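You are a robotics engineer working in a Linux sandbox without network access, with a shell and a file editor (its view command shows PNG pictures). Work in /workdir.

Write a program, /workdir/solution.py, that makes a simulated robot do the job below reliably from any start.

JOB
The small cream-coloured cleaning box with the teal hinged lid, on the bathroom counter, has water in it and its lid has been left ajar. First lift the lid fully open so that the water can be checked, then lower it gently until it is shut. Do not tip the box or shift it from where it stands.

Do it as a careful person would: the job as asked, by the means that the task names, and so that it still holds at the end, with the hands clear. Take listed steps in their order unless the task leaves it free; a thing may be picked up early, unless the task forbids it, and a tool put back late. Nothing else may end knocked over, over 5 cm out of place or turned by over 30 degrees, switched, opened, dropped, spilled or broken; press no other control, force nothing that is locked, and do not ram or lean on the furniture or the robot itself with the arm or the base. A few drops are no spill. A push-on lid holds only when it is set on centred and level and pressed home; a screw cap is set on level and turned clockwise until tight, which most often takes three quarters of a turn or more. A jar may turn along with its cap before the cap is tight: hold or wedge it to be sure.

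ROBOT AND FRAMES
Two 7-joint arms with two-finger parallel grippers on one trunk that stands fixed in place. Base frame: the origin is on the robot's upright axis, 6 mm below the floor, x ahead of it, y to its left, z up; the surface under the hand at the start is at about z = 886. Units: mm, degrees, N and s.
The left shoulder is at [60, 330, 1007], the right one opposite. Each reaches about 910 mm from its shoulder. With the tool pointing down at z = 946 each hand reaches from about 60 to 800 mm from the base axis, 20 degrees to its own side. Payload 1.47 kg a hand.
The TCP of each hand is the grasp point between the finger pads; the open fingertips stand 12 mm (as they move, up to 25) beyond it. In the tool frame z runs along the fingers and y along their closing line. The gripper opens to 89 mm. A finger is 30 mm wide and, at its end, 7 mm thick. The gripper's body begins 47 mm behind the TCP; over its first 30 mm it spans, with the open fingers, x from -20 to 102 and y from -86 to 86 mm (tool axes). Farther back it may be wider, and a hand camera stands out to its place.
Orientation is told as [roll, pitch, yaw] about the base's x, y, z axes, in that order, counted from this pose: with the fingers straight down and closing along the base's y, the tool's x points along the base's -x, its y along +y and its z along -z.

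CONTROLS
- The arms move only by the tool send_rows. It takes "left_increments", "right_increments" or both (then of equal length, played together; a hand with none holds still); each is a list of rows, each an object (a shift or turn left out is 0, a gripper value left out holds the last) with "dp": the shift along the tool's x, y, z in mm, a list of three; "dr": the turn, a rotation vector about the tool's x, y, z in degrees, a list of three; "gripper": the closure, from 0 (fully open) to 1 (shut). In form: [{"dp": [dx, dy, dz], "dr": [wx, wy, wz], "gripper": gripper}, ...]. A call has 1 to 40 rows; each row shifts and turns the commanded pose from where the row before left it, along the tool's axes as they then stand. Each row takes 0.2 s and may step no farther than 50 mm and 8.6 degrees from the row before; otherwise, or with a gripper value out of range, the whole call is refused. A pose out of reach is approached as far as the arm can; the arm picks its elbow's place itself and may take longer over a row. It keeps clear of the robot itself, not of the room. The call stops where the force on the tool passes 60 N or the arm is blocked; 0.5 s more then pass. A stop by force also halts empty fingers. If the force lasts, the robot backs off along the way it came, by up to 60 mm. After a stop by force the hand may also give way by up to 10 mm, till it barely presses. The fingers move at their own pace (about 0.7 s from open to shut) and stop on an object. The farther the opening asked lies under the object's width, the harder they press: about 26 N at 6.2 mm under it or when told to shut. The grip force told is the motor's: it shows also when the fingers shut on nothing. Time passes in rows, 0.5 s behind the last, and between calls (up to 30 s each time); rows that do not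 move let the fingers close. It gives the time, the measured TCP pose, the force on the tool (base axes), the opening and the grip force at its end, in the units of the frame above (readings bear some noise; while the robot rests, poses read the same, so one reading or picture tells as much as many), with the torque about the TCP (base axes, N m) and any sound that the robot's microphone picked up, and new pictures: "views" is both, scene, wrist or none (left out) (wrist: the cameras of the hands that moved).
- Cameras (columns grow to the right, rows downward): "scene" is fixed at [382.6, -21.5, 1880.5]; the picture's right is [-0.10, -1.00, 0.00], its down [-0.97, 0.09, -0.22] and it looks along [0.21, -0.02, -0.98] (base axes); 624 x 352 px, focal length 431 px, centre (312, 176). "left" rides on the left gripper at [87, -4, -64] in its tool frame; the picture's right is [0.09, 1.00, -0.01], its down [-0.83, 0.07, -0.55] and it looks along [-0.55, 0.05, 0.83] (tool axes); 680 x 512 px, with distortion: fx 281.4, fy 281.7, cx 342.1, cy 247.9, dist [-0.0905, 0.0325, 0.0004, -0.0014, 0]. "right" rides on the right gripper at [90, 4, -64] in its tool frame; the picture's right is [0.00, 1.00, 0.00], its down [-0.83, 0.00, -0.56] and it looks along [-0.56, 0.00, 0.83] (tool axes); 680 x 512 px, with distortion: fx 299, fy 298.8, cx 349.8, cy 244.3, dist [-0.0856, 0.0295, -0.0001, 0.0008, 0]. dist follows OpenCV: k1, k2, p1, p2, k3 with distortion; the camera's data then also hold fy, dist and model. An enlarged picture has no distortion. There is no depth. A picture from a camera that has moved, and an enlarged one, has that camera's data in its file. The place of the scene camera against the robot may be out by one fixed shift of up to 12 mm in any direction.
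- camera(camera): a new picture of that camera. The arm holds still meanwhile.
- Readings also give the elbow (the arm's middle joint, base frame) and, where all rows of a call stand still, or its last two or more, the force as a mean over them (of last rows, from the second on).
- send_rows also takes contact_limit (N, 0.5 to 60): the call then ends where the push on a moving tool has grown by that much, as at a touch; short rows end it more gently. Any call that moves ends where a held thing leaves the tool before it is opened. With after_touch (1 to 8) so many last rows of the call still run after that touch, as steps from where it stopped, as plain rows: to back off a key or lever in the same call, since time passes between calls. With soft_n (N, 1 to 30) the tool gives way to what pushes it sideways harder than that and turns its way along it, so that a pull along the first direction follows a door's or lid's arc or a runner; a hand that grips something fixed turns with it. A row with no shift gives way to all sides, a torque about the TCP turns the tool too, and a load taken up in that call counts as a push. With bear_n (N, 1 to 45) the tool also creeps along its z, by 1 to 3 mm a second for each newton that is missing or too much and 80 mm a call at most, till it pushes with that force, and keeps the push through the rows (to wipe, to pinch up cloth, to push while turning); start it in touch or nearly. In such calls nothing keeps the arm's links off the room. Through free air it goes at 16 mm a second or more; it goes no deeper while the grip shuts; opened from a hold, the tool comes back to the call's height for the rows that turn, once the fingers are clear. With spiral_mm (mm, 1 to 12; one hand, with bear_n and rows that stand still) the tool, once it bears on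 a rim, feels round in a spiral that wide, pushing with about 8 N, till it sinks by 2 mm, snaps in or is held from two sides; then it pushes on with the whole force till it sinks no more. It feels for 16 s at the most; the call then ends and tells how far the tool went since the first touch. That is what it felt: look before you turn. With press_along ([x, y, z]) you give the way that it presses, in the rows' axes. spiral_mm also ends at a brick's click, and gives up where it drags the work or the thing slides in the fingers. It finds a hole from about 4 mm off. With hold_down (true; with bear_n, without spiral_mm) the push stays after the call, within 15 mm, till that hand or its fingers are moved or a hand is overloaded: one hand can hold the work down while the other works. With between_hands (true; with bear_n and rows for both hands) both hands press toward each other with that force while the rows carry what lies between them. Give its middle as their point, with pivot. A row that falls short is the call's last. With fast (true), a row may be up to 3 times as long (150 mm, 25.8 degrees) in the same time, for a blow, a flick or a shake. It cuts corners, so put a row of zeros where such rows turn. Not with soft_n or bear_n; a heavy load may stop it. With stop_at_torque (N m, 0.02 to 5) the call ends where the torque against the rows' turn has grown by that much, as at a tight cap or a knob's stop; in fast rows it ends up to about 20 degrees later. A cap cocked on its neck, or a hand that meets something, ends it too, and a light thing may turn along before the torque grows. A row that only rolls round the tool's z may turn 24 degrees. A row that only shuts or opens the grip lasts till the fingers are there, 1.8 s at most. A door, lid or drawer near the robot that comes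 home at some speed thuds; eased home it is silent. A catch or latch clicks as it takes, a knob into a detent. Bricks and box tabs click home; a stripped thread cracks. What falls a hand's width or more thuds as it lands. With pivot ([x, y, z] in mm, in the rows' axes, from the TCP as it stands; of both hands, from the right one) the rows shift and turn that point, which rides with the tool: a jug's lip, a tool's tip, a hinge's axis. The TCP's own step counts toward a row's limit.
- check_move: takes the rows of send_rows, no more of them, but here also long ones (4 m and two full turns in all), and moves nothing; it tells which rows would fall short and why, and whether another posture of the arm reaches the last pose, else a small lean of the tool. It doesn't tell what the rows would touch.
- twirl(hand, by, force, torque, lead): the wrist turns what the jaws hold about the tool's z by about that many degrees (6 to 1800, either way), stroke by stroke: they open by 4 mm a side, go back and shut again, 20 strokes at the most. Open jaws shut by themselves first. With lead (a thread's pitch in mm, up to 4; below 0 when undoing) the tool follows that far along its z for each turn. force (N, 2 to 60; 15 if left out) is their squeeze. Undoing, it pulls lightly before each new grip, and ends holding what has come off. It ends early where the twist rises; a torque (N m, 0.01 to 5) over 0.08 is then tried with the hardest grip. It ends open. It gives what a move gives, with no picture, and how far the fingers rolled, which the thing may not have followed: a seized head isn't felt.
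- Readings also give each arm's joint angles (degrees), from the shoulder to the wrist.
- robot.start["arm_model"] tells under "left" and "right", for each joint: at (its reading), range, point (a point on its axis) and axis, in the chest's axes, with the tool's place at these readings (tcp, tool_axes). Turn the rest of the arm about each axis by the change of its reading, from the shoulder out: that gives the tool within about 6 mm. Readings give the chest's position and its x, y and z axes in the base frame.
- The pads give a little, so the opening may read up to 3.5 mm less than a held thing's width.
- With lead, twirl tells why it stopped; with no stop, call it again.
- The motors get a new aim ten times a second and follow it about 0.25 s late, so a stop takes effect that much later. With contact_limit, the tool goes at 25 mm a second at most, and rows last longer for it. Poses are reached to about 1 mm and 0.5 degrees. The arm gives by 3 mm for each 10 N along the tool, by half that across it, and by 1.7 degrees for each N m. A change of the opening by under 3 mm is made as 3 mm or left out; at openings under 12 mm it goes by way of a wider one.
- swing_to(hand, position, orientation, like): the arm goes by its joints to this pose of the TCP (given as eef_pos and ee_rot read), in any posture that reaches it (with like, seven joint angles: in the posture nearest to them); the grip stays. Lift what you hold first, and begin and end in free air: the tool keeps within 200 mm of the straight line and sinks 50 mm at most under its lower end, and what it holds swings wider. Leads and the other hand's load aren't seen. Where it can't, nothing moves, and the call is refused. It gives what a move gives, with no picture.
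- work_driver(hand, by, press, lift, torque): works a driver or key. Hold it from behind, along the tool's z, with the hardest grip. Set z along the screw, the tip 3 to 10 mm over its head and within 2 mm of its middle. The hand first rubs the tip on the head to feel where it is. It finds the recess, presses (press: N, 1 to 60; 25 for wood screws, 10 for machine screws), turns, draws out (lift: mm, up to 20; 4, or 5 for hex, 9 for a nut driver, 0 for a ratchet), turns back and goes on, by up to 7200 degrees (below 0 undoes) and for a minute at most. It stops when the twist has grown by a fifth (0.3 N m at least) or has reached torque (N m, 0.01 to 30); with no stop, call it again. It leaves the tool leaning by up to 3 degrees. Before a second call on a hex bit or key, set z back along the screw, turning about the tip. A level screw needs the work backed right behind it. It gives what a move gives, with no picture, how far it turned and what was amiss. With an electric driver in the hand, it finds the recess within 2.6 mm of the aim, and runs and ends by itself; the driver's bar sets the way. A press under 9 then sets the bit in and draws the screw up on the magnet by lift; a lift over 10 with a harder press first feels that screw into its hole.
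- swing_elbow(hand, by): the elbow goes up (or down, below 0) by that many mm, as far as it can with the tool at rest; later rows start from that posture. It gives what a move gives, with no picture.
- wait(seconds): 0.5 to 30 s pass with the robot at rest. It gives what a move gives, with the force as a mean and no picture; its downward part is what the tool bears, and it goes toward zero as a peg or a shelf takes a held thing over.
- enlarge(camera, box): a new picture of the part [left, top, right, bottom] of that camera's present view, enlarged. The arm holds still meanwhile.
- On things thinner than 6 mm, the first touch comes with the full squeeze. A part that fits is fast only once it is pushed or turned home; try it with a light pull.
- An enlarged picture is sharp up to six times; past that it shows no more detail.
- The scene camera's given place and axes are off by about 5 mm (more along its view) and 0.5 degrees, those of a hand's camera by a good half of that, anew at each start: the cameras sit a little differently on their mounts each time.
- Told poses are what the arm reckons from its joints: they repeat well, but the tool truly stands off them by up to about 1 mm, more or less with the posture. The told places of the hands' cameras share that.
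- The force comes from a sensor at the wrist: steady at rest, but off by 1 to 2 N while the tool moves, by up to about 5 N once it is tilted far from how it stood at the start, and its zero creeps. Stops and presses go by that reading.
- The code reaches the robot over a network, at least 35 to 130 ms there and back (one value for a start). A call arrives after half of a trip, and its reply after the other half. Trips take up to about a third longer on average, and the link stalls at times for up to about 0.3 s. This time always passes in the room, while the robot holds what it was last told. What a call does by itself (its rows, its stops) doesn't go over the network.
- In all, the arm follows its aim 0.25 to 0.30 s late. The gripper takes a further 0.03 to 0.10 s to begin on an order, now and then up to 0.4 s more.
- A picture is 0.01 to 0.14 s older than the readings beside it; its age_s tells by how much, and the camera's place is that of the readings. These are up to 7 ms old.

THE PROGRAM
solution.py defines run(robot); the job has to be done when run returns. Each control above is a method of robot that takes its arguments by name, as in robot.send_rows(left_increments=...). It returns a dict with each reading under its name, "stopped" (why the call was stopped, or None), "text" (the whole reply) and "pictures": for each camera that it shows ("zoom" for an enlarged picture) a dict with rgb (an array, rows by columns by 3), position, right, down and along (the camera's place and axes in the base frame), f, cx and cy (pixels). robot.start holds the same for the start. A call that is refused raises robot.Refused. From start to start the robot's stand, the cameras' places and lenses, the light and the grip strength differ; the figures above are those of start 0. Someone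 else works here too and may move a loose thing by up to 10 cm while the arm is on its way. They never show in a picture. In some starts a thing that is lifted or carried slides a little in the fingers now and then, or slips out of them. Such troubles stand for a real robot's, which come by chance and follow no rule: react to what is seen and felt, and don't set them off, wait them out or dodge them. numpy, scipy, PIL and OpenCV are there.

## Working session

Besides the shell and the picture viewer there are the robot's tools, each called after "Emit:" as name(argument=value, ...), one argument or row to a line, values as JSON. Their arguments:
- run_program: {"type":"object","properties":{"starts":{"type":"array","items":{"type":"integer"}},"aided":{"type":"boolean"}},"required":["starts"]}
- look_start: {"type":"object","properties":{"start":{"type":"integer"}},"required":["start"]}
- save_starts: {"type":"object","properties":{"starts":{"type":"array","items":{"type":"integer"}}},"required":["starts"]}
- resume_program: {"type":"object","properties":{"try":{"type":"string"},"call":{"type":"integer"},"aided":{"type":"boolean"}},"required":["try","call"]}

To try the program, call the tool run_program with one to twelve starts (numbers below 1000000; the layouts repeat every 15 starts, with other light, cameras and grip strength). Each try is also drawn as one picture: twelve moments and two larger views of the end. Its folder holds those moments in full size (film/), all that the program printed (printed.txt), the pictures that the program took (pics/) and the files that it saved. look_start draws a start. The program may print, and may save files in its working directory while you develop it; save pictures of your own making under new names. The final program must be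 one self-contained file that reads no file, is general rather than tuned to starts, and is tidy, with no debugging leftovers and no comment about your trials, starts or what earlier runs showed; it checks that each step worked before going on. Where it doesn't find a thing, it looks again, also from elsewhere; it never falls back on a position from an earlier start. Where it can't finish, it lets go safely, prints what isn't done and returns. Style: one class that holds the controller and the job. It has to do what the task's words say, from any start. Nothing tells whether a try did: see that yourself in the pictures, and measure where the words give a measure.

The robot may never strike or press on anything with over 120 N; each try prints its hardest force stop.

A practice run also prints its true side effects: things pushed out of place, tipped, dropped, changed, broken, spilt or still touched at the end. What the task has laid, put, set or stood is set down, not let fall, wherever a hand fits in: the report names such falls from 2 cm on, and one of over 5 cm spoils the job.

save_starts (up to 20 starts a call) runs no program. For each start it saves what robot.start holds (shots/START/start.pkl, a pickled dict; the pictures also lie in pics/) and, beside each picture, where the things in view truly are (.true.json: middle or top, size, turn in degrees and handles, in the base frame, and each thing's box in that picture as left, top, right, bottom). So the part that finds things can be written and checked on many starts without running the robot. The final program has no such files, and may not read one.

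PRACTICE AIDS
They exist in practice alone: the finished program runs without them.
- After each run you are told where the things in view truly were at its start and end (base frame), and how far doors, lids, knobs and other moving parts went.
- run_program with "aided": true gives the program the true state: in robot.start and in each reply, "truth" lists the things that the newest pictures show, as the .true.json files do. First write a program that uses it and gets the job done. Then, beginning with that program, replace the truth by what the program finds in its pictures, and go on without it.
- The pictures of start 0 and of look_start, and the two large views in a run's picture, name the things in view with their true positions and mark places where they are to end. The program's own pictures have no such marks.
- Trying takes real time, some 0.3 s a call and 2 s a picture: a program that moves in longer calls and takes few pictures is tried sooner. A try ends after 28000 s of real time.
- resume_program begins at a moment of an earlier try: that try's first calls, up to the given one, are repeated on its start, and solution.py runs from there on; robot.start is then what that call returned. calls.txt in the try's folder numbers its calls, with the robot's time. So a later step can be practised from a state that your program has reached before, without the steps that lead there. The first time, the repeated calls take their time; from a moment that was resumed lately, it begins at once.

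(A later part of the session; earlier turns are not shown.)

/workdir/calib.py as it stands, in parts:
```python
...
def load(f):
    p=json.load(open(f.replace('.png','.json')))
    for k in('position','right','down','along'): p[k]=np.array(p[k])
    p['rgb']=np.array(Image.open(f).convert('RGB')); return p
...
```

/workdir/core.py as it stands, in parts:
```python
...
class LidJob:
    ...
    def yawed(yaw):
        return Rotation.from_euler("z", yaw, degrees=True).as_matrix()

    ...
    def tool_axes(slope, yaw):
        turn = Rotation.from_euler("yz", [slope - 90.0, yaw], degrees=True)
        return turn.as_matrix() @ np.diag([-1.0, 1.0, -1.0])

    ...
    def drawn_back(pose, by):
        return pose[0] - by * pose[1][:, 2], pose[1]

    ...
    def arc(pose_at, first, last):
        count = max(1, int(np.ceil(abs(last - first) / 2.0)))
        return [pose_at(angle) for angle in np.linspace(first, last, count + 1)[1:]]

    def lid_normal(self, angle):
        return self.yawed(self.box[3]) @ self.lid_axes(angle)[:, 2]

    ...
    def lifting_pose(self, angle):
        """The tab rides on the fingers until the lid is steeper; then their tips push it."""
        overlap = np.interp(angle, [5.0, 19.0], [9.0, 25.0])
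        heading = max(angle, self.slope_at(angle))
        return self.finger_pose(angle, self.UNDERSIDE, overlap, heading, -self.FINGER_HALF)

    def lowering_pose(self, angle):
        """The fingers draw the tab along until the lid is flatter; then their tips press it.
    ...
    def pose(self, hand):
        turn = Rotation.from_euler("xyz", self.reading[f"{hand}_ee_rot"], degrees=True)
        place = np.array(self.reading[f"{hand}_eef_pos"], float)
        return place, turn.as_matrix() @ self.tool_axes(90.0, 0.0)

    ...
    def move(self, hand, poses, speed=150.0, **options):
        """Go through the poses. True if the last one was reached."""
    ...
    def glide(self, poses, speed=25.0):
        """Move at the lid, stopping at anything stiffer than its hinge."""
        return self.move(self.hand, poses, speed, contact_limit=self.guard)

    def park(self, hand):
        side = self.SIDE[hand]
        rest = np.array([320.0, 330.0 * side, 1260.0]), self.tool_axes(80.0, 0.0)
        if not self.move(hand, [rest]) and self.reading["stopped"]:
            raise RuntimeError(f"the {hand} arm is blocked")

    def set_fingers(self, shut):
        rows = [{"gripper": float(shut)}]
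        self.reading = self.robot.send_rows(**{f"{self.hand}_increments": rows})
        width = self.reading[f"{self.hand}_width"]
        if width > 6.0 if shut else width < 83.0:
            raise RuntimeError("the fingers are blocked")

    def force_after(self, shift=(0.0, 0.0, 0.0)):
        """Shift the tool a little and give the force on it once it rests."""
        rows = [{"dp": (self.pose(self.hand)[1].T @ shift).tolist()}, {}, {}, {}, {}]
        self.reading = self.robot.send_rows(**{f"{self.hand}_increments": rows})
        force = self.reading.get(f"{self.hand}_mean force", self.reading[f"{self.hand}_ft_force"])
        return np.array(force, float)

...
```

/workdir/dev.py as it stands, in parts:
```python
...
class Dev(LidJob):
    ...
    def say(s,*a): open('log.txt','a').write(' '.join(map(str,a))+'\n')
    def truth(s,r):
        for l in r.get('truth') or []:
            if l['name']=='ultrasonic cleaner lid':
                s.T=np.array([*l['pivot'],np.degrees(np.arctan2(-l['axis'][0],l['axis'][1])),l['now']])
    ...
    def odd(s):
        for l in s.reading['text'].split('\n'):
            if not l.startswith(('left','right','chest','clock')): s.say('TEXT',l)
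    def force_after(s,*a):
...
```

View /workdir/runs/010_start6/film.png

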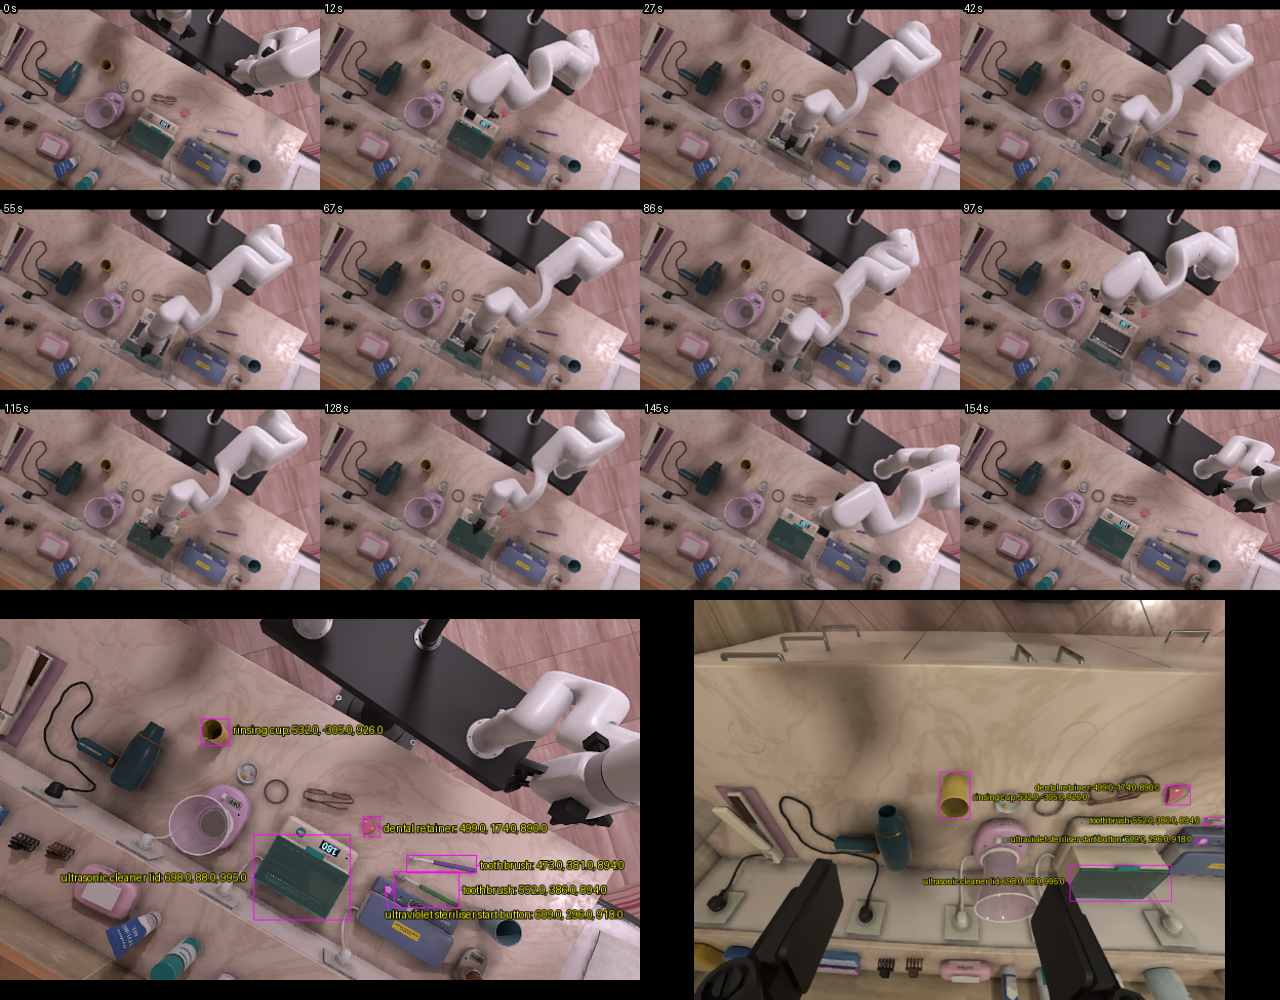

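```bash
cd /workdir && grep -B3 -A2 "thud" runs/010_start0/log.txt; grep -c thud runs/008_*/log.txt; grep -h "FEEL True 2.5" -A1 runs/008_*/log.txt; sed -n 48,72p runs/010_start0/calls.txt | cut -c1-220; grep -l thud runs/*/printed.txt runs/*/calls.txt
```

```text
  mv 81.5 [ 0.2 -0.3 -0.6] [54.0, 27.3, -36.2, 76.4, -7.2, 40.6, -146.6] [186.0, -209.0, 1248.1] [-0.5, -1.2, 1.1]
  mv 93.8 [-0.4 -0.1  0.1] [72.4, 0.8, -37.8, 117.4, -49.3, 33.4, -107.5] [104.0, -296.0, 1299.0] [-0.6, -0.7, 1.0]
  mv 97.5 [-0.2 -0.1  1.1] [72.0, 1.8, -37.7, 118.8, -50.5, 31.9, -105.4] [106.1, -292.1, 1299.2] [-0.8, -0.7, 1.1]
TEXT heard: thud
FEEL True 2.5 [ 0.  -0.  -0.1 -0.1 -0.1 -0.1 -0.1 -0.1 -0.   0.9  2.5  3.9] went 6.7
TRUE [(-0.0, [690.0, -44.0, 997.0], None, None), (None, None, 0, [886.0, 991.0])]
runs/008_start0/log.txt:0
runs/008_start3/log.txt:0
runs/008_start7/log.txt:0
FEEL True 2.5 [-0.1 -0.1 -0.  -0.1 -0.2 -0.2 -0.2 -0.1 -0.1  1.1  2.4  3.7] 
    pos [0.8 0.8 1.9 3.  3.9 3.9 4.8 6.  6.  6.4 6.5 6.5]
--
FEEL True 2.5 [ 0.1  0.   0.1  0.  -0.  -0.   0.1  0.1  0.4  0.5  2.3  3.7] 
    pos [1.2 1.2 1.9 2.9 3.8 3.8 4.8 5.9 6.6 6.6 6.6 6.7]
--
FEEL True 2.5 [0.1 0.1 0.1 0.1 0.  0.1 0.  0.1 0.  0.1 1.4 2.6] 
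    pos [1.1 1.  2.2 3.3 3.2 4.3 5.2 6.1 6.  7.1 7.3 7.4]
48 77.6 s send_rows
49 81.5 s send_rows
50 90.2 s send_rows
51 93.8 s send_rows
52 97.5 s send_rows
53 99.1 s send_rows
54 100.8 s send_rows
55 102.4 s send_rows
56 104.1 s send_rows
57 105.7 s send_rows
58 107.4 s send_rows
59 109.0 s send_rows
60 110.7 s send_rows
61 112.3 s send_rows
62 114.0 s send_rows
63 115.6 s send_rows
64 117.3 s send_rows
65 118.9 s send_rows
66 119.1 s camera
67 121.2 s send_rows
68 123.3 s send_rows
69 124.8 s send_rows
70 124.9 s camera
71 127.1 s send_rows
72 128.0 s send_rows
```

```bash
cd /workdir && grep TEXT runs/008_*/log.txt | cut -c1-160; grep -il "heard" runs/00*/*.txt; cat > x1.py <<'EOF'

class X(Dev):
    def ang(s,tag):
        t=[l for l in s.reading['text'].split('\n') if 'heard' in l]; f=s.reading[s.hand+'_ft_force']
        s.truth(s.robot.camera(camera=s.hand)); print(tag,s.reading['clock'],s.T[4],s.pose(s.hand)[0],f,t)
def run(robot):
    s=X(robot); s.hand='right'; s.ang('start'); s.box=s.T+[1.9,-.3,-.4,0,0]; s.scale=1.0057
    for a in (10,8,6,5,4,3):
        s.glide([s.lowering_pose(a)],speed=6.); s.ang(a)
    for i in range(11):
        s.force_after(-.7*s.lid_normal(0)); s.ang('c')
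EOF
cat core.py dev.py x1.py > solution.py
```

```text
runs/008_start7/log.txt:TEXT stopped in row 4 (left hand): the force on the tool changed by as much as was asked; the commanded pose now lies on the row's line,
```

Emit:
resume_program(
  try="010_start0",
  call=51,
  aided=true,
)

```text
start 0: the program ran to its end; ended at 122 s after 35 calls; force stops 0; side effects: sonic bath lid is still touched; picture: runs/011_start0/film.png
truly, at the start (base frame, mm): ultrasonic cleaner lid middle [632.0, -42.0, 1021.0], turned to 25.0 degrees (shut 0.0, open 98.0); dental retainer middle [472.0, 101.0, 890.0], turned -13.0 degrees; ultrasonic cleaner start button middle [539.0, -93.0, 933.0], slid to -0.0 (shut 0.0, open 3.0); spectacles middle [452.0, -42.0, 906.0], turned -79.0 degrees; silver bangle middle [469.0, -202.0, 890.0], turned -6.0 degrees; tablet middle [409.0, -310.0, 892.0], turned -151.0 degrees; ultraviolet steriliser start button middle [567.0, 176.0, 918.0], slid to -0.0 (shut 0.0, open 3.0); tablet middle [434.0, -301.0, 892.0], turned -43.0 degrees; pill dish middle [425.0, -310.0, 891.0], turned -43.0 degrees; toothbrush middle [487.0, 234.0, 894.0], turned -95.0 degrees; tablet middle [429.0, -325.0, 892.0], turned 65.0 degrees; facial steamer switch middle [548.0, -312.0, 930.0], slid to 0.0 (shut 0.0, open 12.0); toothbrush middle [522.0, 273.0, 894.0], turned -90.0 degrees; ultraviolet steriliser plug middle [745.0, 124.0, 1041.0], turned -92.0 degrees; ultrasonic cleaner plug middle [732.0, -186.0, 1041.0], turned -92.0 degrees; steriliser lid middle [635.0, 258.0, 935.0], turned to -0.0 degrees (shut 0.0, open 100.0)
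truly, at the end (base frame, mm): ultrasonic cleaner lid middle [627.0, -42.0, 995.0], turned to -0.0 degrees (shut 0.0, open 98.0); ultrasonic cleaner middle [603.0, -40.0, 938.0], turned -92.0 degrees; ultrasonic cleaner start button middle [539.0, -93.0, 933.0], slid to -0.0 (shut 0.0, open 3.0); spectacles middle [452.0, -42.0, 906.0], turned -79.0 degrees; ultrasonic cleaner plug middle [732.0, -186.0, 1041.0], turned -92.0 degrees; ultrasonic cleaner cord middle [698.0, -181.0, 929.0]; dental retainer middle [472.0, 101.0, 890.0], turned -13.0 degrees; ultraviolet steriliser cord middle [707.0, 122.0, 927.0]; ultraviolet steriliser plug middle [745.0, 124.0, 1041.0], turned -92.0 degrees; silver bangle middle [469.0, -202.0, 890.0], turned -6.0 degrees; ultraviolet steriliser start button middle [567.0, 176.0, 918.0], slid to -0.0 (shut 0.0, open 3.0); facial steamer middle [602.0, -301.0, 971.0], turned -92.0 degrees; facial steamer switch middle [548.0, -312.0, 930.0], slid to 0.0 (shut 0.0, open 12.0); steriliser lid middle [635.0, 258.0, 935.0], turned to -0.0 degrees (shut 0.0, open 100.0); toothbrush middle [487.0, 234.0, 894.0], turned -95.0 degrees; face wash bottle middle [857.0, 5.0, 1183.0], turned -150.0 degrees
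truly, parts that move: ultrasonic cleaner lid turns from 0 (shut) to 98 (open) degrees: 25 at the start, -0 to 98 on the way, -0 at the end; ultrasonic cleaner start button slides from 0 (shut) to 3 (open) mm: -0 at the start, -0 to -0 on the way, -0 at the end; ultraviolet steriliser start button slides from 0 (shut) to 3 (open) mm: -0 at the start, -0 to -0 on the way, -0 at the end; facial steamer switch slides from 0 (shut) to 12 (open) mm: 0 at the start, 0 to 0 on the way, 0 at the end; steriliser lid turns from 0 (shut) to 100 (open) degrees: -0 at the start, -0 to -0 on the way, -0 at the end; hand lotion pump bottle pump slides from 0 (shut) to 12 (open) mm: -0 at the start, -0 to -0 on the way, -0 at the end; make-up wipe pack lid turns from 0 (shut) to 140 (open) degrees: -0 at the start, -0 to -0 on the way, -0 at the end
start 93.8 12.0 [ 577.5  -39.6 1048.8] [-0.6, -0.7, 1.0] []
10 95.4 9.9 [ 577.1  -39.5 1044.7] [-0.6, -1.2, 0.9] []
8 97.0 8.3 [ 576.5  -39.9 1041.7] [-0.7, -1.2, 0.9] []
6 98.6 6.2 [ 575.3  -39.4 1037.5] [-0.7, -1.1, 1.0] []
5 99.8 4.9 [ 576.6  -39.5 1035.6] [-0.8, -0.9, 0.9] []
4 101.0 3.7 [ 575.  -40. 1033.] [-0.9, -0.9, 0.7] []
3 102.2 3.0 [ 575.1  -39.4 1031.6] [-0.8, -0.7, 1.0] []
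c 103.9 2.6 [ 575.1  -39.3 1030.9] [-0.9, -1.1, 1.0] []
c 105.7 2.6 [ 575.1  -39.3 1030.9] [-0.9, -0.8, 1.1] []
c 107.5 2.0 [ 575.2  -39.5 1029.8] [-0.9, -0.8, 0.6] []
c 109.3 1.5 [ 575.1  -39.4 1028.8] [-0.5, -0.9, 0.8] []
c 111.1 1.0 [ 575.1  -39.3 1027.8] [-0.9, -0.9, 1.0] []
c 112.9 1.0 [ 575.1  -39.4 1027.8] [-0.5, -0.9, 0.9] []
c 114.7 0.5 [ 575.1  -39.3 1027. ] [-0.4, -0.8, 0.9] []
c 116.5 -0.0 [ 575.1  -39.4 1026. ] [-1.0, -0.8, 1.0] []
c 118.3 -0.0 [ 575.1  -39.4 1026. ] [-0.8, -0.8, 1.0] []
c 120.1 -0.0 [ 575.1  -39.2 1025.9] [-0.2, -0.5, 3.6] []
c 121.9 -0.0 [ 575.1  -39.2 1025.9] [-1.0, -1.1, 5.2] []
```

```bash
cd /workdir && cat > x1.py <<'EOF'

class X(Dev):
    def ang(s,tag,cam=True):
        t=[l for l in s.reading['text'].split('\n') if 'heard' in l]; f=s.reading[s.hand+'_ft_force']
        if cam or t: s.truth(s.robot.camera(camera=s.hand))
        print(tag,s.reading['clock'],s.T[4] if cam or t else '',s.pose(s.hand)[0],f,t)
def run(robot):
    s=X(robot); s.hand='right'; s.ang('start',False); s.box=np.array([691.9,-44.3,996.6,-2.5,98]); s.scale=1.0057
    for i in range(12):
        s.force_after(-.7*s.lid_normal(0)); s.ang('c',False)
EOF
cat core.py dev.py x1.py > solution.py
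```

```text
(no output)
```

Emit:
resume_program(
  try="010_start0",
  call=52,
  aided=true,
)

```text
start 0: the program ran to its end; ended at 117 s after 12 calls; force stops 0; side effects: sonic bath lid is still touched; picture: runs/012_start0/film.png
truly, at the start (base frame, mm): ultrasonic cleaner lid middle [632.0, -42.0, 1021.0], turned to 25.0 degrees (shut 0.0, open 98.0); dental retainer middle [472.0, 101.0, 890.0], turned -13.0 degrees; ultrasonic cleaner start button middle [539.0, -93.0, 933.0], slid to -0.0 (shut 0.0, open 3.0); spectacles middle [452.0, -42.0, 906.0], turned -79.0 degrees; silver bangle middle [469.0, -202.0, 890.0], turned -6.0 degrees; tablet middle [409.0, -310.0, 892.0], turned -151.0 degrees; ultraviolet steriliser start button middle [567.0, 176.0, 918.0], slid to -0.0 (shut 0.0, open 3.0); tablet middle [434.0, -301.0, 892.0], turned -43.0 degrees; pill dish middle [425.0, -310.0, 891.0], turned -43.0 degrees; toothbrush middle [487.0, 234.0, 894.0], turned -95.0 degrees; tablet middle [429.0, -325.0, 892.0], turned 65.0 degrees; facial steamer switch middle [548.0, -312.0, 930.0], slid to 0.0 (shut 0.0, open 12.0); toothbrush middle [522.0, 273.0, 894.0], turned -90.0 degrees; ultraviolet steriliser plug middle [745.0, 124.0, 1041.0], turned -92.0 degrees; ultrasonic cleaner plug middle [732.0, -186.0, 1041.0], turned -92.0 degrees; steriliser lid middle [635.0, 258.0, 935.0], turned to -0.0 degrees (shut 0.0, open 100.0)
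truly, at the end (base frame, mm): ultrasonic cleaner lid middle [627.0, -42.0, 995.0], turned to -0.0 degrees (shut 0.0, open 98.0); ultrasonic cleaner middle [603.0, -40.0, 938.0], turned -92.0 degrees; ultrasonic cleaner start button middle [539.0, -93.0, 933.0], slid to -0.0 (shut 0.0, open 3.0); spectacles middle [452.0, -42.0, 906.0], turned -79.0 degrees; ultrasonic cleaner plug middle [732.0, -186.0, 1041.0], turned -92.0 degrees; ultrasonic cleaner cord middle [698.0, -181.0, 929.0]; dental retainer middle [472.0, 101.0, 890.0], turned -13.0 degrees; ultraviolet steriliser cord middle [707.0, 122.0, 927.0]; ultraviolet steriliser plug middle [745.0, 124.0, 1041.0], turned -92.0 degrees; silver bangle middle [469.0, -202.0, 890.0], turned -6.0 degrees; ultraviolet steriliser start button middle [567.0, 176.0, 918.0], slid to -0.0 (shut 0.0, open 3.0); facial steamer middle [602.0, -301.0, 971.0], turned -92.0 degrees; facial steamer switch middle [548.0, -312.0, 930.0], slid to 0.0 (shut 0.0, open 12.0); steriliser lid middle [635.0, 258.0, 935.0], turned to -0.0 degrees (shut 0.0, open 100.0); toothbrush middle [487.0, 234.0, 894.0], turned -95.0 degrees; face wash bottle middle [857.0, 5.0, 1183.0], turned -150.0 degrees
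truly, parts that move: ultrasonic cleaner lid turns from 0 (shut) to 98 (open) degrees: 25 at the start, -0 to 25 on the way, -0 at the end; ultrasonic cleaner start button slides from 0 (shut) to 3 (open) mm: -0 at the start, -0 to -0 on the way, -0 at the end; ultraviolet steriliser start button slides from 0 (shut) to 3 (open) mm: -0 at the start, -0 to -0 on the way, -0 at the end; facial steamer switch slides from 0 (shut) to 12 (open) mm: 0 at the start, 0 to 0 on the way, 0 at the end; steriliser lid turns from 0 (shut) to 100 (open) degrees: -0 at the start, -0 to -0 on the way, -0 at the end
start 97.5  [ 575.3  -39.5 1032.6] [-0.8, -0.7, 1.1] []
c 99.1  [ 575.3  -39.7 1031.3] [-0.6, -0.8, 1.1] []
c 100.8  [ 575.3  -39.6 1031.3] [-0.7, -0.9, 0.9] []
c 102.4  [ 575.5  -39.6 1030.3] [-0.8, -0.9, 0.8] []
c 104.1  [ 575.2  -39.6 1029.1] [-1.0, -0.9, 0.8] []
c 105.7  [ 575.2  -39.6 1029.1] [-0.9, -0.8, 1.0] []
c 107.4  [ 575.3  -39.8 1028.4] [-0.7, -1.0, 1.1] []
c 109.0  [ 575.3  -39.7 1027.2] [-0.9, -0.9, 1.1] []
c 110.7  [ 575.3  -39.7 1027.3] [-0.8, -1.0, 1.0] []
c 112.3  [ 575.3  -39.8 1026.4] [-0.8, -0.8, 0.8] []
c 114.0  [ 575.2  -39.7 1025.9] [-0.5, -0.2, 2.2] []
c 115.6  [ 575.2  -39.7 1025.9] [-0.4, -0.8, 3.5] []
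c 117.3  [ 575.2  -39.7 1025.8] [-1.0, -1.1, 5.0] []
```

```bash
cd /workdir && python3 - <<'EOF'
s=open('dev.py').read()
s=s.replace("s.say('TEXT',l)","""
                s.say('TEXT',s.reading['clock'],len(s.log),s.pose(s.hand)[0],s.reading[s.hand+'_ft_force'],l[:90])
                if 'heard' in l and s.T is not None: s.truth(s.robot.camera(camera=s.hand)); s.say('   angle',s.T[4])""")
open('dev.py','w').write(s)
EOF
cat core.py dev.py > solution.py; python3 -c "import solution"; ls runs/008_start0 runs/010_start0; tail -12 runs/008_start0/log.txt | cut -c1-200
```

```text
runs/008_start0:
calls.txt
film
film.png
log.txt
pics
printed.txt
solution.py
v1.pkl
v10.pkl
v11.pkl
v2.pkl
v3.pkl
v4.pkl
v5.pkl
v6.pkl
v7.pkl
v8.pkl
v9.pkl

runs/010_start0:
calls.txt
film
film.png
log.txt
pics
printed.txt
solution.py
v1.pkl
v2.pkl
v3.pkl
v4.pkl
v5.pkl
v6.pkl
v7.pkl
v8.pkl
SURVEY [ 2.7 -2.4  0.1 -0.3  1.3] cam [-5.6  0.1  3.3] slope 45.0 right
  mv 70.8 [-0.9  1.1  1.3] [45.3, 20.3, -21.0, 73.2, -19.0, 49.1, -141.9] [176.7, -238.0, 1264.9] [-0.7, -0.5, 1.1]
  mv 74.7 [ 0.3 -1.   0. ] [44.3, 25.7, -23.4, 75.1, -15.7, 41.9, -142.9] [195.9, -225.9, 1250.1] [-0.7, -0.6, 1.1]
  mv 85.9 [ 0.1  1.  -0.8] [56.9, 1.1, -22.3, 117.1, -49.4, 33.7, -107.6] [106.2, -295.9, 1298.9] [-0.9, -0.8, 1.0]
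  mv 89.6 [ 0.2 -0.  -0. ] [56.4, 1.6, -22.4, 118.9, -51.6, 31.6, -104.6] [107.9, -294.2, 1299.0] [-0.7, -0.9, 1.2]
FEEL True 2.5 [-0.1 -0.1 -0.  -0.1 -0.2 -0.2 -0.2 -0.1 -0.1  1.1  2.4  3.7] 
    pos [0.8 0.8 1.9 3.  3.9 3.9 4.8 6.  6.  6.4 6.5 6.5]
  TRUE [(-0.0, [690.0, -44.0, 997.0], None, None), (None, None, 0, [886.0, 991.0])]
  mv 113.2 [ 0.1 -0.2 -2.4] [58.1, -5.5, -19.6, 121.8, -52.0, 37.9, -104.1] [85.8, -320.9, 1303.0] [-0.8, -0.9, 1.0]
  mv 115.2 [-0.5  1.4 -0.3] [59.6, 2.6, -20.5, 77.9, -7.2, 90.9, -139.1] [107.0, -286.1, 1298.0] [-0.2, 0.0, -0.1]
sight 11 0.96 [696.6 -46.5 997.5  -2.5   0.3] err [ 6.6 -2.5  0.5 -0.2  0.3]
  mv 119.8 [-0.9 -0.1 -1.9] [56.8, -44.9, -21.3, 100.6, -23.1, 112.1, -150.4] [-18.0, -485.0, 1249.1] [-0.4, 0.2, 0.4]
```

Emit:
run_program(
  starts=[0],
  aided=true,
)

```text
start 0: the program ran to its end; ended at 119 s after 69 calls; force stops 0; side effects: none; picture: runs/013_start0/film.png
truly, at the start (base frame, mm): ultrasonic cleaner lid middle [632.0, -42.0, 1021.0], turned to 25.0 degrees (shut 0.0, open 98.0); dental retainer middle [472.0, 101.0, 890.0], turned -13.0 degrees; ultrasonic cleaner start button middle [539.0, -93.0, 933.0], slid to -0.0 (shut 0.0, open 3.0); spectacles middle [452.0, -42.0, 906.0], turned -79.0 degrees; silver bangle middle [469.0, -202.0, 890.0], turned -6.0 degrees; tablet middle [409.0, -310.0, 892.0], turned -151.0 degrees; ultraviolet steriliser start button middle [567.0, 176.0, 918.0], slid to -0.0 (shut 0.0, open 3.0); tablet middle [434.0, -301.0, 892.0], turned -43.0 degrees; pill dish middle [425.0, -310.0, 891.0], turned -43.0 degrees; toothbrush middle [487.0, 234.0, 894.0], turned -95.0 degrees; tablet middle [429.0, -325.0, 892.0], turned 65.0 degrees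; facial steamer switch middle [548.0, -312.0, 930.0], slid to 0.0 (shut 0.0, open 12.0); toothbrush middle [522.0, 273.0, 894.0], turned -90.0 degrees; ultraviolet steriliser plug middle [745.0, 124.0, 1041.0], turned -92.0 degrees; ultrasonic cleaner plug middle [732.0, -186.0, 1041.0], turned -92.0 degrees; steriliser lid middle [635.0, 258.0, 935.0], turned to -0.0 degrees (shut 0.0, open 100.0)
truly, at the end (base frame, mm): ultrasonic cleaner lid middle [627.0, -42.0, 995.0], turned to -0.0 degrees (shut 0.0, open 98.0); tablet middle [409.0, -310.0, 892.0], turned -151.0 degrees; tablet middle [429.0, -325.0, 892.0], turned 65.0 degrees; pill dish middle [425.0, -310.0, 891.0], turned -43.0 degrees; tablet middle [434.0, -301.0, 892.0], turned -43.0 degrees; rinsing cup middle [474.0, -462.0, 923.0], turned 57.0 degrees; facial steamer switch middle [548.0, -312.0, 930.0], slid to 0.0 (shut 0.0, open 12.0); toothbrush head middle [663.0, 467.0, 1093.0], turned -92.0 degrees; tooth mug middle [520.0, 463.0, 931.0], turned -2.0 degrees; toothbrush middle [487.0, 234.0, 894.0], turned -95.0 degrees; silver bangle middle [469.0, -202.0, 890.0], turned -6.0 degrees; toothbrush middle [522.0, 273.0, 894.0], turned -90.0 degrees; electric toothbrush button middle [649.0, 468.0, 1013.0], slid to -0.0 (shut 0.0, open 3.0); facial steamer middle [602.0, -301.0, 971.0], turned -92.0 degrees; ultraviolet steriliser start button middle [567.0, 176.0, 918.0], slid to -0.0 (shut 0.0, open 3.0)
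truly, parts that move: ultrasonic cleaner lid turns from 0 (shut) to 98 (open) degrees: 25 at the start, -0 to 98 on the way, -0 at the end; ultrasonic cleaner start button slides from 0 (shut) to 3 (open) mm: -0 at the start, -0 to -0 on the way, -0 at the end; ultraviolet steriliser start button slides from 0 (shut) to 3 (open) mm: -0 at the start, -0 to -0 on the way, -0 at the end; facial steamer switch slides from 0 (shut) to 12 (open) mm: 0 at the start, 0 to 0 on the way, 0 at the end; steriliser lid turns from 0 (shut) to 100 (open) degrees: -0 at the start, -0 to -0 on the way, -0 at the end; face wash bottle flip lid turns from 0 (shut) to 150 (open) degrees: -0 at the start, -0 to -0 on the way, -0 at the end; heat guard spray pump slides from 0 (shut) to 6 (open) mm: -0 at the start, -0 to -0 on the way, -0 at the end; hand lotion pump bottle pump slides from 0 (shut) to 12 (open) mm: -0 at the start, -0 to -0 on the way, -0 at the end
Done: the lid was opened fully and is now shut.
```

```bash
cd /workdir && grep -B3 -A3 "thud" runs/013_start0/log.txt || tail -20 runs/013_start0/log.txt
```

```text
  mv 70.6 [ 0.8 -0.3 -0.9] [53.9, 27.4, -36.0, 76.1, -7.3, 41.0, -147.1] [187.0, -209.2, 1248.0] [-0.6, -1.0, 0.9]
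  mv 82.7 [ 0.1  0.2 -0.2] [73.0, 0.9, -38.3, 117.4, -50.0, 33.5, -106.7] [104.9, -296.0, 1299.1] [-0.5, -0.9, 0.5]
  mv 86.3 [-0.   0.2  0.2] [72.5, 1.8, -38.2, 118.8, -50.7, 31.8, -105.1] [106.0, -291.8, 1299.1] [-0.8, -1.0, 1.1]
TEXT 101.2 8 [ 575.   -39.1 1026.4] [-0.7, -0.9, 0.9] heard: thud
   angle 0.2
FEEL True 2.5 [-0.1 -0.1 -0.  -0.   0.  -0.  -0.1 -0.1  0.8  1.3  2.5] went 6.6
TRUE [(-0.0, [690.0, -44.0, 997.0], None, None), (None, None, 0, [886.0, 991.0])]
```

```bash
cd /workdir && cat > x2.py <<'EOF'

class X(Dev):
    heard=0
    def odd(s):
        if 'heard' in s.reading['text']: s.heard+=1
    def say(s,*a):
        if a[0]=='R': super().say(*a)
def run(robot):
    s=X(robot); s.truth(robot.start)
    if s.T is None: s.truth(robot.camera(camera='left'))
    s.box=s.T.copy(); s.hand,o=('left','right') if s.box[1]>0 else ('right','left'); s.park(o); s.guard=3.5
    s.set_fingers(True); rng=np.random.default_rng(int(s.T[0])); a=25
    for v in (1,2,3,4,6,10,15,22)*3:
        p=s.lowering_pose(a+5); s.move(s.hand,[s.drawn_back(p,50)],100); s.move(s.hand,[p]+s.arc(s.lowering_pose,a+5,6+rng.random()),40)
        if v<5: s.glide([s.lowering_pose(3+rng.random())],6)
        s.heard=0; p=s.lowering_pose(0); s.move(s.hand,[(p[0]-[0,0,2.5],p[1])],v,contact_limit=2.)
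        r=s.reading; s.truth(robot.camera(camera=s.hand))
        s.say('R',v,'THUD' if s.heard else '-',s.T[4],r[s.hand+'_ft_force'][2],bool(r['stopped']))
        u=s.lifting_pose(-4); s.move(s.hand,[s.drawn_back(s.pose(s.hand),50),s.drawn_back(u,50)],80); s.move(s.hand,[u],50); a=20
        s.move(s.hand,s.arc(s.lifting_pose,-4,a),40); s.move(s.hand,[s.drawn_back(s.pose(s.hand),55)],80)
    s.truth(robot.camera(camera=s.hand)); s.say('R',s.T,s.box)
EOF
cat core.py dev.py x2.py > solution.py
```

```text
(no output)
```

Emit:
run_program(
  starts=[0,6],
  aided=true,
)

```text
start 0: the program ran to its end; ended at 465 s after 210 calls; force stops 0; side effects: none; picture: runs/014_start0/film.png
truly, at the start (base frame, mm): ultrasonic cleaner lid middle [632.0, -42.0, 1021.0], turned to 25.0 degrees (shut 0.0, open 98.0); dental retainer middle [472.0, 101.0, 890.0], turned -13.0 degrees; ultrasonic cleaner start button middle [539.0, -93.0, 933.0], slid to -0.0 (shut 0.0, open 3.0); spectacles middle [452.0, -42.0, 906.0], turned -79.0 degrees; silver bangle middle [469.0, -202.0, 890.0], turned -6.0 degrees; tablet middle [409.0, -310.0, 892.0], turned -151.0 degrees; ultraviolet steriliser start button middle [567.0, 176.0, 918.0], slid to -0.0 (shut 0.0, open 3.0); tablet middle [434.0, -301.0, 892.0], turned -43.0 degrees; pill dish middle [425.0, -310.0, 891.0], turned -43.0 degrees; toothbrush middle [487.0, 234.0, 894.0], turned -95.0 degrees; tablet middle [429.0, -325.0, 892.0], turned 65.0 degrees; facial steamer switch middle [548.0, -312.0, 930.0], slid to 0.0 (shut 0.0, open 12.0); toothbrush middle [522.0, 273.0, 894.0], turned -90.0 degrees; ultraviolet steriliser plug middle [745.0, 124.0, 1041.0], turned -92.0 degrees; ultrasonic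 cleaner plug middle [732.0, -186.0, 1041.0], turned -92.0 degrees; steriliser lid middle [635.0, 258.0, 935.0], turned to -0.0 degrees (shut 0.0, open 100.0)
truly, at the end (base frame, mm): ultrasonic cleaner lid middle [630.0, -42.0, 1016.0], turned to 19.8 degrees (shut 0.0, open 98.0); ultrasonic cleaner start button middle [539.0, -93.0, 933.0], slid to -0.0 (shut 0.0, open 3.0); ultrasonic cleaner middle [603.0, -40.0, 938.0], turned -92.0 degrees; spectacles middle [452.0, -42.0, 906.0], turned -79.0 degrees; dental retainer middle [472.0, 101.0, 890.0], turned -13.0 degrees; silver bangle middle [469.0, -202.0, 890.0], turned -6.0 degrees; ultrasonic cleaner plug middle [732.0, -186.0, 1041.0], turned -92.0 degrees; ultraviolet steriliser start button middle [567.0, 176.0, 918.0], slid to -0.0 (shut 0.0, open 3.0); ultrasonic cleaner cord middle [698.0, -181.0, 929.0]; ultraviolet steriliser plug middle [745.0, 124.0, 1041.0], turned -92.0 degrees; ultraviolet steriliser cord middle [707.0, 122.0, 927.0]; facial steamer switch middle [548.0, -312.0, 930.0], slid to 0.0 (shut 0.0, open 12.0); facial steamer middle [602.0, -301.0, 971.0], turned -92.0 degrees; tablet middle [434.0, -301.0, 892.0], turned -43.0 degrees; toothbrush middle [487.0, 234.0, 894.0], turned -95.0 degrees; pill dish middle [425.0, -310.0, 891.0], turned -43.0 degrees
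truly, parts that move: ultrasonic cleaner lid turns from 0 (shut) to 98 (open) degrees: 25 at the start, -0 to 25 on the way, 19.8 at the end; ultrasonic cleaner start button slides from 0 (shut) to 3 (open) mm: -0 at the start, -0 to -0 on the way, -0 at the end; ultraviolet steriliser start button slides from 0 (shut) to 3 (open) mm: -0 at the start, -0 to -0 on the way, -0 at the end; facial steamer switch slides from 0 (shut) to 12 (open) mm: 0 at the start, 0 to 0 on the way, 0 at the end; steriliser lid turns from 0 (shut) to 100 (open) degrees: -0 at the start, -0 to -0 on the way, -0 at the end

start 6: the program ran to its end; ended at 457 s after 210 calls; force stops 0; side effects: none; picture: runs/014_start6/film.png
truly, at the start (base frame, mm): ultrasonic cleaner lid middle [703.0, 89.0, 1021.0], turned to 25.0 degrees (shut 0.0, open 98.0); dental retainer middle [499.0, 174.0, 890.0], turned 29.0 degrees; spectacles middle [506.0, 35.0, 906.0], turned -65.0 degrees; toothbrush middle [473.0, 381.0, 894.0], turned -67.0 degrees
truly, at the end (base frame, mm): ultrasonic cleaner lid middle [717.0, 88.0, 995.0], turned to -0.0 degrees (shut 0.0, open 98.0); ultrasonic cleaner start button middle [635.0, 27.0, 933.0], slid to -0.0 (shut 0.0, open 3.0); ultrasonic cleaner middle [692.0, 86.0, 938.0], turned -86.0 degrees; spectacles middle [506.0, 35.0, 906.0], turned -65.0 degrees; dental retainer middle [499.0, 174.0, 890.0], turned 29.0 degrees; silver bangle middle [568.0, -92.0, 890.0], turned 2.0 degrees; ultrasonic cleaner plug middle [820.0, -41.0, 1041.0], turned -85.0 degrees; ultraviolet steriliser start button middle [609.0, 296.0, 918.0], slid to -0.0 (shut 0.0, open 3.0); ultraviolet steriliser plug middle [792.0, 267.0, 1041.0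], turned -85.0 degrees; ultrasonic cleaner cord middle [797.0, -42.0, 929.0]; ultraviolet steriliser cord middle [755.0, 261.0, 927.0]; tablet middle [565.0, -173.0, 891.0], turned 25.0 degrees; facial steamer switch middle [654.0, -191.0, 930.0], slid to 0.0 (shut 0.0, open 12.0); pill dish middle [570.0, -183.0, 891.0], turned 25.0 degrees; tablet middle [583.0, -185.0, 891.0], turned 133.0 degrees; facial steamer middle [707.0, -172.0, 971.0], turned -85.0 degrees
truly, parts that move: ultrasonic cleaner lid turns from 0 (shut) to 98 (open) degrees: 25 at the start, -0 to 25 on the way, -0 at the end; ultrasonic cleaner start button slides from 0 (shut) to 3 (open) mm: -0 at the start, -0 to -0 on the way, -0 at the end; ultraviolet steriliser start button slides from 0 (shut) to 3 (open) mm: -0 at the start, -0 to -0 on the way, -0 at the end; facial steamer switch slides from 0 (shut) to 12 (open) mm: 0 at the start, 0 to 0 on the way, 0 at the end
```

```bash
cd /workdir && paste runs/014_start0/log.txt runs/014_start6/log.txt | sort -k2 -n -s
```

```text
R [690.  -44.  997.   -2.3  19.8] [690.  -44.  997.   -2.3  25. ]	R [779.  93. 997.   4.  -0.] [760.   94.  997.    5.1  25. ]
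R 1 - 0.4 1.1 False	R 1 - 0.4 -0.1 False
R 1 - 0.2 0.8 False	R 1 - 0.5 -0.1 False
R 1 - 0.6 1.2 False	R 1 - 0.5 -0.3 False
R 2 THUD -0.0 1.9 True	R 2 THUD -0.0 0.6 True
R 2 THUD -0.0 1.8 True	R 2 - -0.0 0.9 True
R 2 - -0.0 1.5 True	R 2 - -0.0 0.4 True
R 3 THUD -0.0 1.6 True	R 3 THUD -0.0 0.6 True
R 3 - -0.0 1.4 True	R 3 - -0.0 0.3 True
R 3 - -0.0 1.7 True	R 3 - -0.0 0.3 True
R 4 - -0.0 1.6 True	R 4 - -0.0 0.5 True
R 4 - -0.0 1.4 True	R 4 - -0.0 0.4 True
R 4 - -0.0 1.7 True	R 4 THUD -0.0 0.5 True
R 6 THUD -0.0 2.9 False	R 6 THUD -0.0 0.4 True
R 6 - -0.0 2.0 True	R 6 - -0.0 0.9 True
R 6 - -0.0 1.4 True	R 6 - -0.0 0.3 True
R 10 THUD -0.0 1.5 True	R 10 - -0.0 1.2 False
R 10 THUD -0.0 1.5 True	R 10 THUD -0.0 0.8 True
R 10 THUD -0.0 1.6 True	R 10 - -0.0 0.7 True
R 15 THUD -0.0 1.7 True	R 15 THUD -0.0 0.7 True
R 15 THUD -0.0 1.5 True	R 15 THUD -0.0 0.2 True
R 15 THUD -0.0 1.8 True	R 15 - -0.0 0.6 True
R 22 THUD -0.0 2.0 True	R 22 THUD -0.0 0.6 True
R 22 THUD -0.0 1.7 True	R 22 THUD -0.0 0.6 True
R 22 THUD -0.0 1.8 True	R 22 - -0.0 0.3 True
```

```bash
cd /workdir && python3 - <<'EOF'
import pickle
d=pickle.load(open('shots/6/start.pkl','rb')); m=d['arm_model']['left']
print(m if not isinstance(m,dict) else {k:(v if k!='joints' else [(j['at'],j['range'],j['point']) for j in v]) for k,v in m.items()})
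EOF
grep -h -A1 "FEEL True [01]" runs/008_start0/log.txt | cut -c1-260
cat > x2.py <<'EOF'

class X(Dev):
    heard=0
    def odd(s):
        if 'heard' in s.reading['text']: s.heard+=1
    def say(s,*a):
        if a[0] in('R','MOVE FAILED'): super().say(*a)
    def press(s,z,r,slope):
        A=s.tool_axes(slope,s.box[3]); return s.box[:3]+s.yawed(s.box[3])@[-r,0,1+z]-A@[15,0,25],A
def run(robot):
    s=X(robot); s.truth(robot.start)
    if s.T is None: s.truth(robot.camera(camera='left'))
    s.box=s.T.copy(); s.hand,o=('left','right') if s.box[1]>0 else ('right','left'); s.park(o); s.guard=3.5
    s.set_fingers(True); rng=np.random.default_rng(int(s.T[0])); a=25
    for v,r in ((5,131),(4,131),(2.5,131),(5,109))*7:
        p=s.lowering_pose(a+5); s.move(s.hand,[s.drawn_back(p,50)],100); sl=55+6*rng.random()
        s.move(s.hand,[p,s.press(25,r-4,sl),s.press(12+rng.random(),r,sl)],40)
        s.heard=0; dp=(s.pose(s.hand)[1].T@[0,0,-.2*v]).tolist()
        s.reading=R=robot.send_rows(**{s.hand+'_increments':[{'dp':dp}]*int(80/v)},contact_limit=2.); s.odd()
        s.truth(robot.camera(camera=s.hand))
        s.say('R',f'{v}/{r}','THUD' if s.heard else '-',s.T[4],R[s.hand+'_ft_force'][2],bool(R['stopped']),R[s.hand+'_joint angles'][0],s.T[0])
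        u=s.lifting_pose(-4); s.move(s.hand,[s.drawn_back(s.pose(s.hand),40),s.drawn_back(u,50)],80); s.move(s.hand,[u],50); a=20
        s.move(s.hand,s.arc(s.lifting_pose,-4,a),40); s.move(s.hand,[s.drawn_back(s.pose(s.hand),55)],80)
EOF
cat core.py dev.py x2.py > solution.py
```

```text
{'at': [69.46, -24.75, -26.69, 83.58, -12.3, 118.15, -140.98], 'range': [[-175.0, 175.0], [-116.0, 118.0], [-175.0, 175.0], [-3.0, 181.0], [-175.0, 175.0], [-95.0, 178.0], [-175.0, 175.0]], 'point': [[60.0, 330.0, 0.0], [60.0, 330.0, 0.0], [17.0, 444.9, 266.1], [54.0, 413.3, 285.7], [271.0, 258.8, 514.5], [271.0, 258.8, 514.5], [330.1, 210.8, 417.6]], 'axis': [[0.0, 0.0, -1.0], [0.9364, 0.3509, 0.0], [0.1469, -0.3921, -0.9081], [0.6935, 0.6955, -0.1881], [-0.6845, 0.5546, -0.4733], [0.6297, 0.7768, -0.0005], [-0.001, 0.0015, 1.0]], 'slides': [False, False, False, False, False, False, False], 'tcp': [330.3, 210.5, 267.8], 'tool_axes': [[-1.0, 0.0002, -0.001], [0.0002, 1.0, -0.0015], [0.001, -0.0015, -1.0]]}
FEEL True 0.88 [0.2 0.3 0.2 0.2 1.8] 
    pos [-0.2  0.8  0.8  0.8  1.3]
```

Emit:
run_program(
  starts=[0,1],
  aided=true,
)

```text
start 0: the program ran to its end; ended at 505 s after 226 calls; force stops 0; side effects: none; picture: runs/015_start0/film.png
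truly, at the start (base frame, mm): ultrasonic cleaner lid middle [632.0, -42.0, 1021.0], turned to 25.0 degrees (shut 0.0, open 98.0); dental retainer middle [472.0, 101.0, 890.0], turned -13.0 degrees; ultrasonic cleaner start button middle [539.0, -93.0, 933.0], slid to -0.0 (shut 0.0, open 3.0); spectacles middle [452.0, -42.0, 906.0], turned -79.0 degrees; silver bangle middle [469.0, -202.0, 890.0], turned -6.0 degrees; tablet middle [409.0, -310.0, 892.0], turned -151.0 degrees; ultraviolet steriliser start button middle [567.0, 176.0, 918.0], slid to -0.0 (shut 0.0, open 3.0); tablet middle [434.0, -301.0, 892.0], turned -43.0 degrees; pill dish middle [425.0, -310.0, 891.0], turned -43.0 degrees; toothbrush middle [487.0, 234.0, 894.0], turned -95.0 degrees; tablet middle [429.0, -325.0, 892.0], turned 65.0 degrees; facial steamer switch middle [548.0, -312.0, 930.0], slid to 0.0 (shut 0.0, open 12.0); toothbrush middle [522.0, 273.0, 894.0], turned -90.0 degrees; ultraviolet steriliser plug middle [745.0, 124.0, 1041.0], turned -92.0 degrees; ultrasonic cleaner plug middle [732.0, -186.0, 1041.0], turned -92.0 degrees; steriliser lid middle [635.0, 258.0, 935.0], turned to -0.0 degrees (shut 0.0, open 100.0)
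truly, at the end (base frame, mm): ultrasonic cleaner lid middle [630.0, -42.0, 1016.0], turned to 19.6 degrees (shut 0.0, open 98.0); ultrasonic cleaner start button middle [539.0, -93.0, 933.0], slid to -0.0 (shut 0.0, open 3.0); ultrasonic cleaner middle [603.0, -40.0, 938.0], turned -92.0 degrees; spectacles middle [452.0, -42.0, 906.0], turned -79.0 degrees; dental retainer middle [472.0, 101.0, 890.0], turned -13.0 degrees; silver bangle middle [469.0, -202.0, 890.0], turned -6.0 degrees; ultrasonic cleaner plug middle [732.0, -186.0, 1041.0], turned -92.0 degrees; ultraviolet steriliser start button middle [567.0, 176.0, 918.0], slid to -0.0 (shut 0.0, open 3.0); ultrasonic cleaner cord middle [698.0, -181.0, 929.0]; ultraviolet steriliser plug middle [745.0, 124.0, 1041.0], turned -92.0 degrees; ultraviolet steriliser cord middle [707.0, 122.0, 927.0]; facial steamer switch middle [548.0, -312.0, 930.0], slid to 0.0 (shut 0.0, open 12.0); facial steamer middle [602.0, -301.0, 971.0], turned -92.0 degrees; tablet middle [434.0, -301.0, 892.0], turned -43.0 degrees; toothbrush middle [487.0, 234.0, 894.0], turned -95.0 degrees; pill dish middle [425.0, -310.0, 891.0], turned -43.0 degrees
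truly, parts that move: ultrasonic cleaner lid turns from 0 (shut) to 98 (open) degrees: 25 at the start, -0 to 25 on the way, 19.6 at the end; ultrasonic cleaner start button slides from 0 (shut) to 3 (open) mm: -0 at the start, -0 to -0 on the way, -0 at the end; ultraviolet steriliser start button slides from 0 (shut) to 3 (open) mm: -0 at the start, -0 to -0 on the way, -0 at the end; facial steamer switch slides from 0 (shut) to 12 (open) mm: 0 at the start, 0 to 0 on the way, 0 at the end; steriliser lid turns from 0 (shut) to 100 (open) degrees: -0 at the start, -0 to -0 on the way, -0 at the end

start 1: the program ran to its end; ended at 501 s after 226 calls; force stops 0; side effects: none; picture: runs/015_start1/film.png
truly, at the start (base frame, mm): ultrasonic cleaner lid middle [659.0, 5.0, 1010.0], turned to 25.0 degrees (shut 0.0, open 98.0); dental retainer middle [474.0, 136.0, 879.0], turned -43.0 degrees; spectacles middle [487.0, -8.0, 895.0], turned -81.0 degrees; ultraviolet steriliser start button middle [593.0, 223.0, 906.0], slid to -0.0 (shut 0.0, open 3.0); toothbrush middle [475.0, 327.0, 882.0], turned -62.0 degrees; ultrasonic cleaner start button middle [565.0, -46.0, 921.0], slid to -0.0 (shut 0.0, open 3.0); toothbrush middle [548.0, 319.0, 882.0], turned -90.0 degrees; ultrasonic cleaner middle [629.0, 6.0, 926.0], turned -92.0 degrees
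truly, at the end (base frame, mm): ultrasonic cleaner lid middle [665.0, 4.0, 983.0], turned to -0.0 degrees (shut 0.0, open 98.0); ultrasonic cleaner start button middle [576.0, -47.0, 921.0], slid to -0.0 (shut 0.0, open 3.0); spectacles middle [487.0, -8.0, 895.0], turned -81.0 degrees; ultrasonic cleaner middle [640.0, 5.0, 926.0], turned -93.0 degrees; dental retainer middle [474.0, 136.0, 879.0], turned -43.0 degrees; silver bangle middle [465.0, -165.0, 878.0], turned -40.0 degrees; ultrasonic cleaner plug middle [759.0, -139.0, 1029.0], turned -92.0 degrees; ultraviolet steriliser start button middle [593.0, 223.0, 906.0], slid to -0.0 (shut 0.0, open 3.0); ultrasonic cleaner cord middle [731.0, -135.0, 917.0]; ultraviolet steriliser plug middle [771.0, 170.0, 1029.0], turned -92.0 degrees; ultraviolet steriliser cord middle [734.0, 168.0, 916.0]; face wash bottle middle [818.0, 46.0, 1167.0], turned -92.0 degrees; facial steamer switch middle [575.0, -266.0, 918.0], slid to 0.0 (shut 0.0, open 12.0); facial steamer middle [629.0, -254.0, 959.0], turned -92.0 degrees; tablet middle [480.0, -270.0, 880.0], turned 41.0 degrees; face wash bottle flip lid middle [818.0, 46.0, 1240.0], turned to -0.0 degrees (shut 0.0, open 150.0)
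truly, parts that move: ultrasonic cleaner lid turns from 0 (shut) to 98 (open) degrees: 25 at the start, -0 to 25 on the way, -0 at the end; ultraviolet steriliser start button slides from 0 (shut) to 3 (open) mm: -0 at the start, -0 to -0 on the way, -0 at the end; ultrasonic cleaner start button slides from 0 (shut) to 3 (open) mm: -0 at the start, -0 to -0 on the way, -0 at the end; facial steamer switch slides from 0 (shut) to 12 (open) mm: 0 at the start, 0 to 0 on the way, 0 at the end; face wash bottle flip lid turns from 0 (shut) to 150 (open) degrees: -0 at the start, -0 to -0 on the way, -0 at the end; steriliser lid turns from 0 (shut) to 100 (open) degrees: -0 at the start, -0 to -0 on the way, -0 at the end
```

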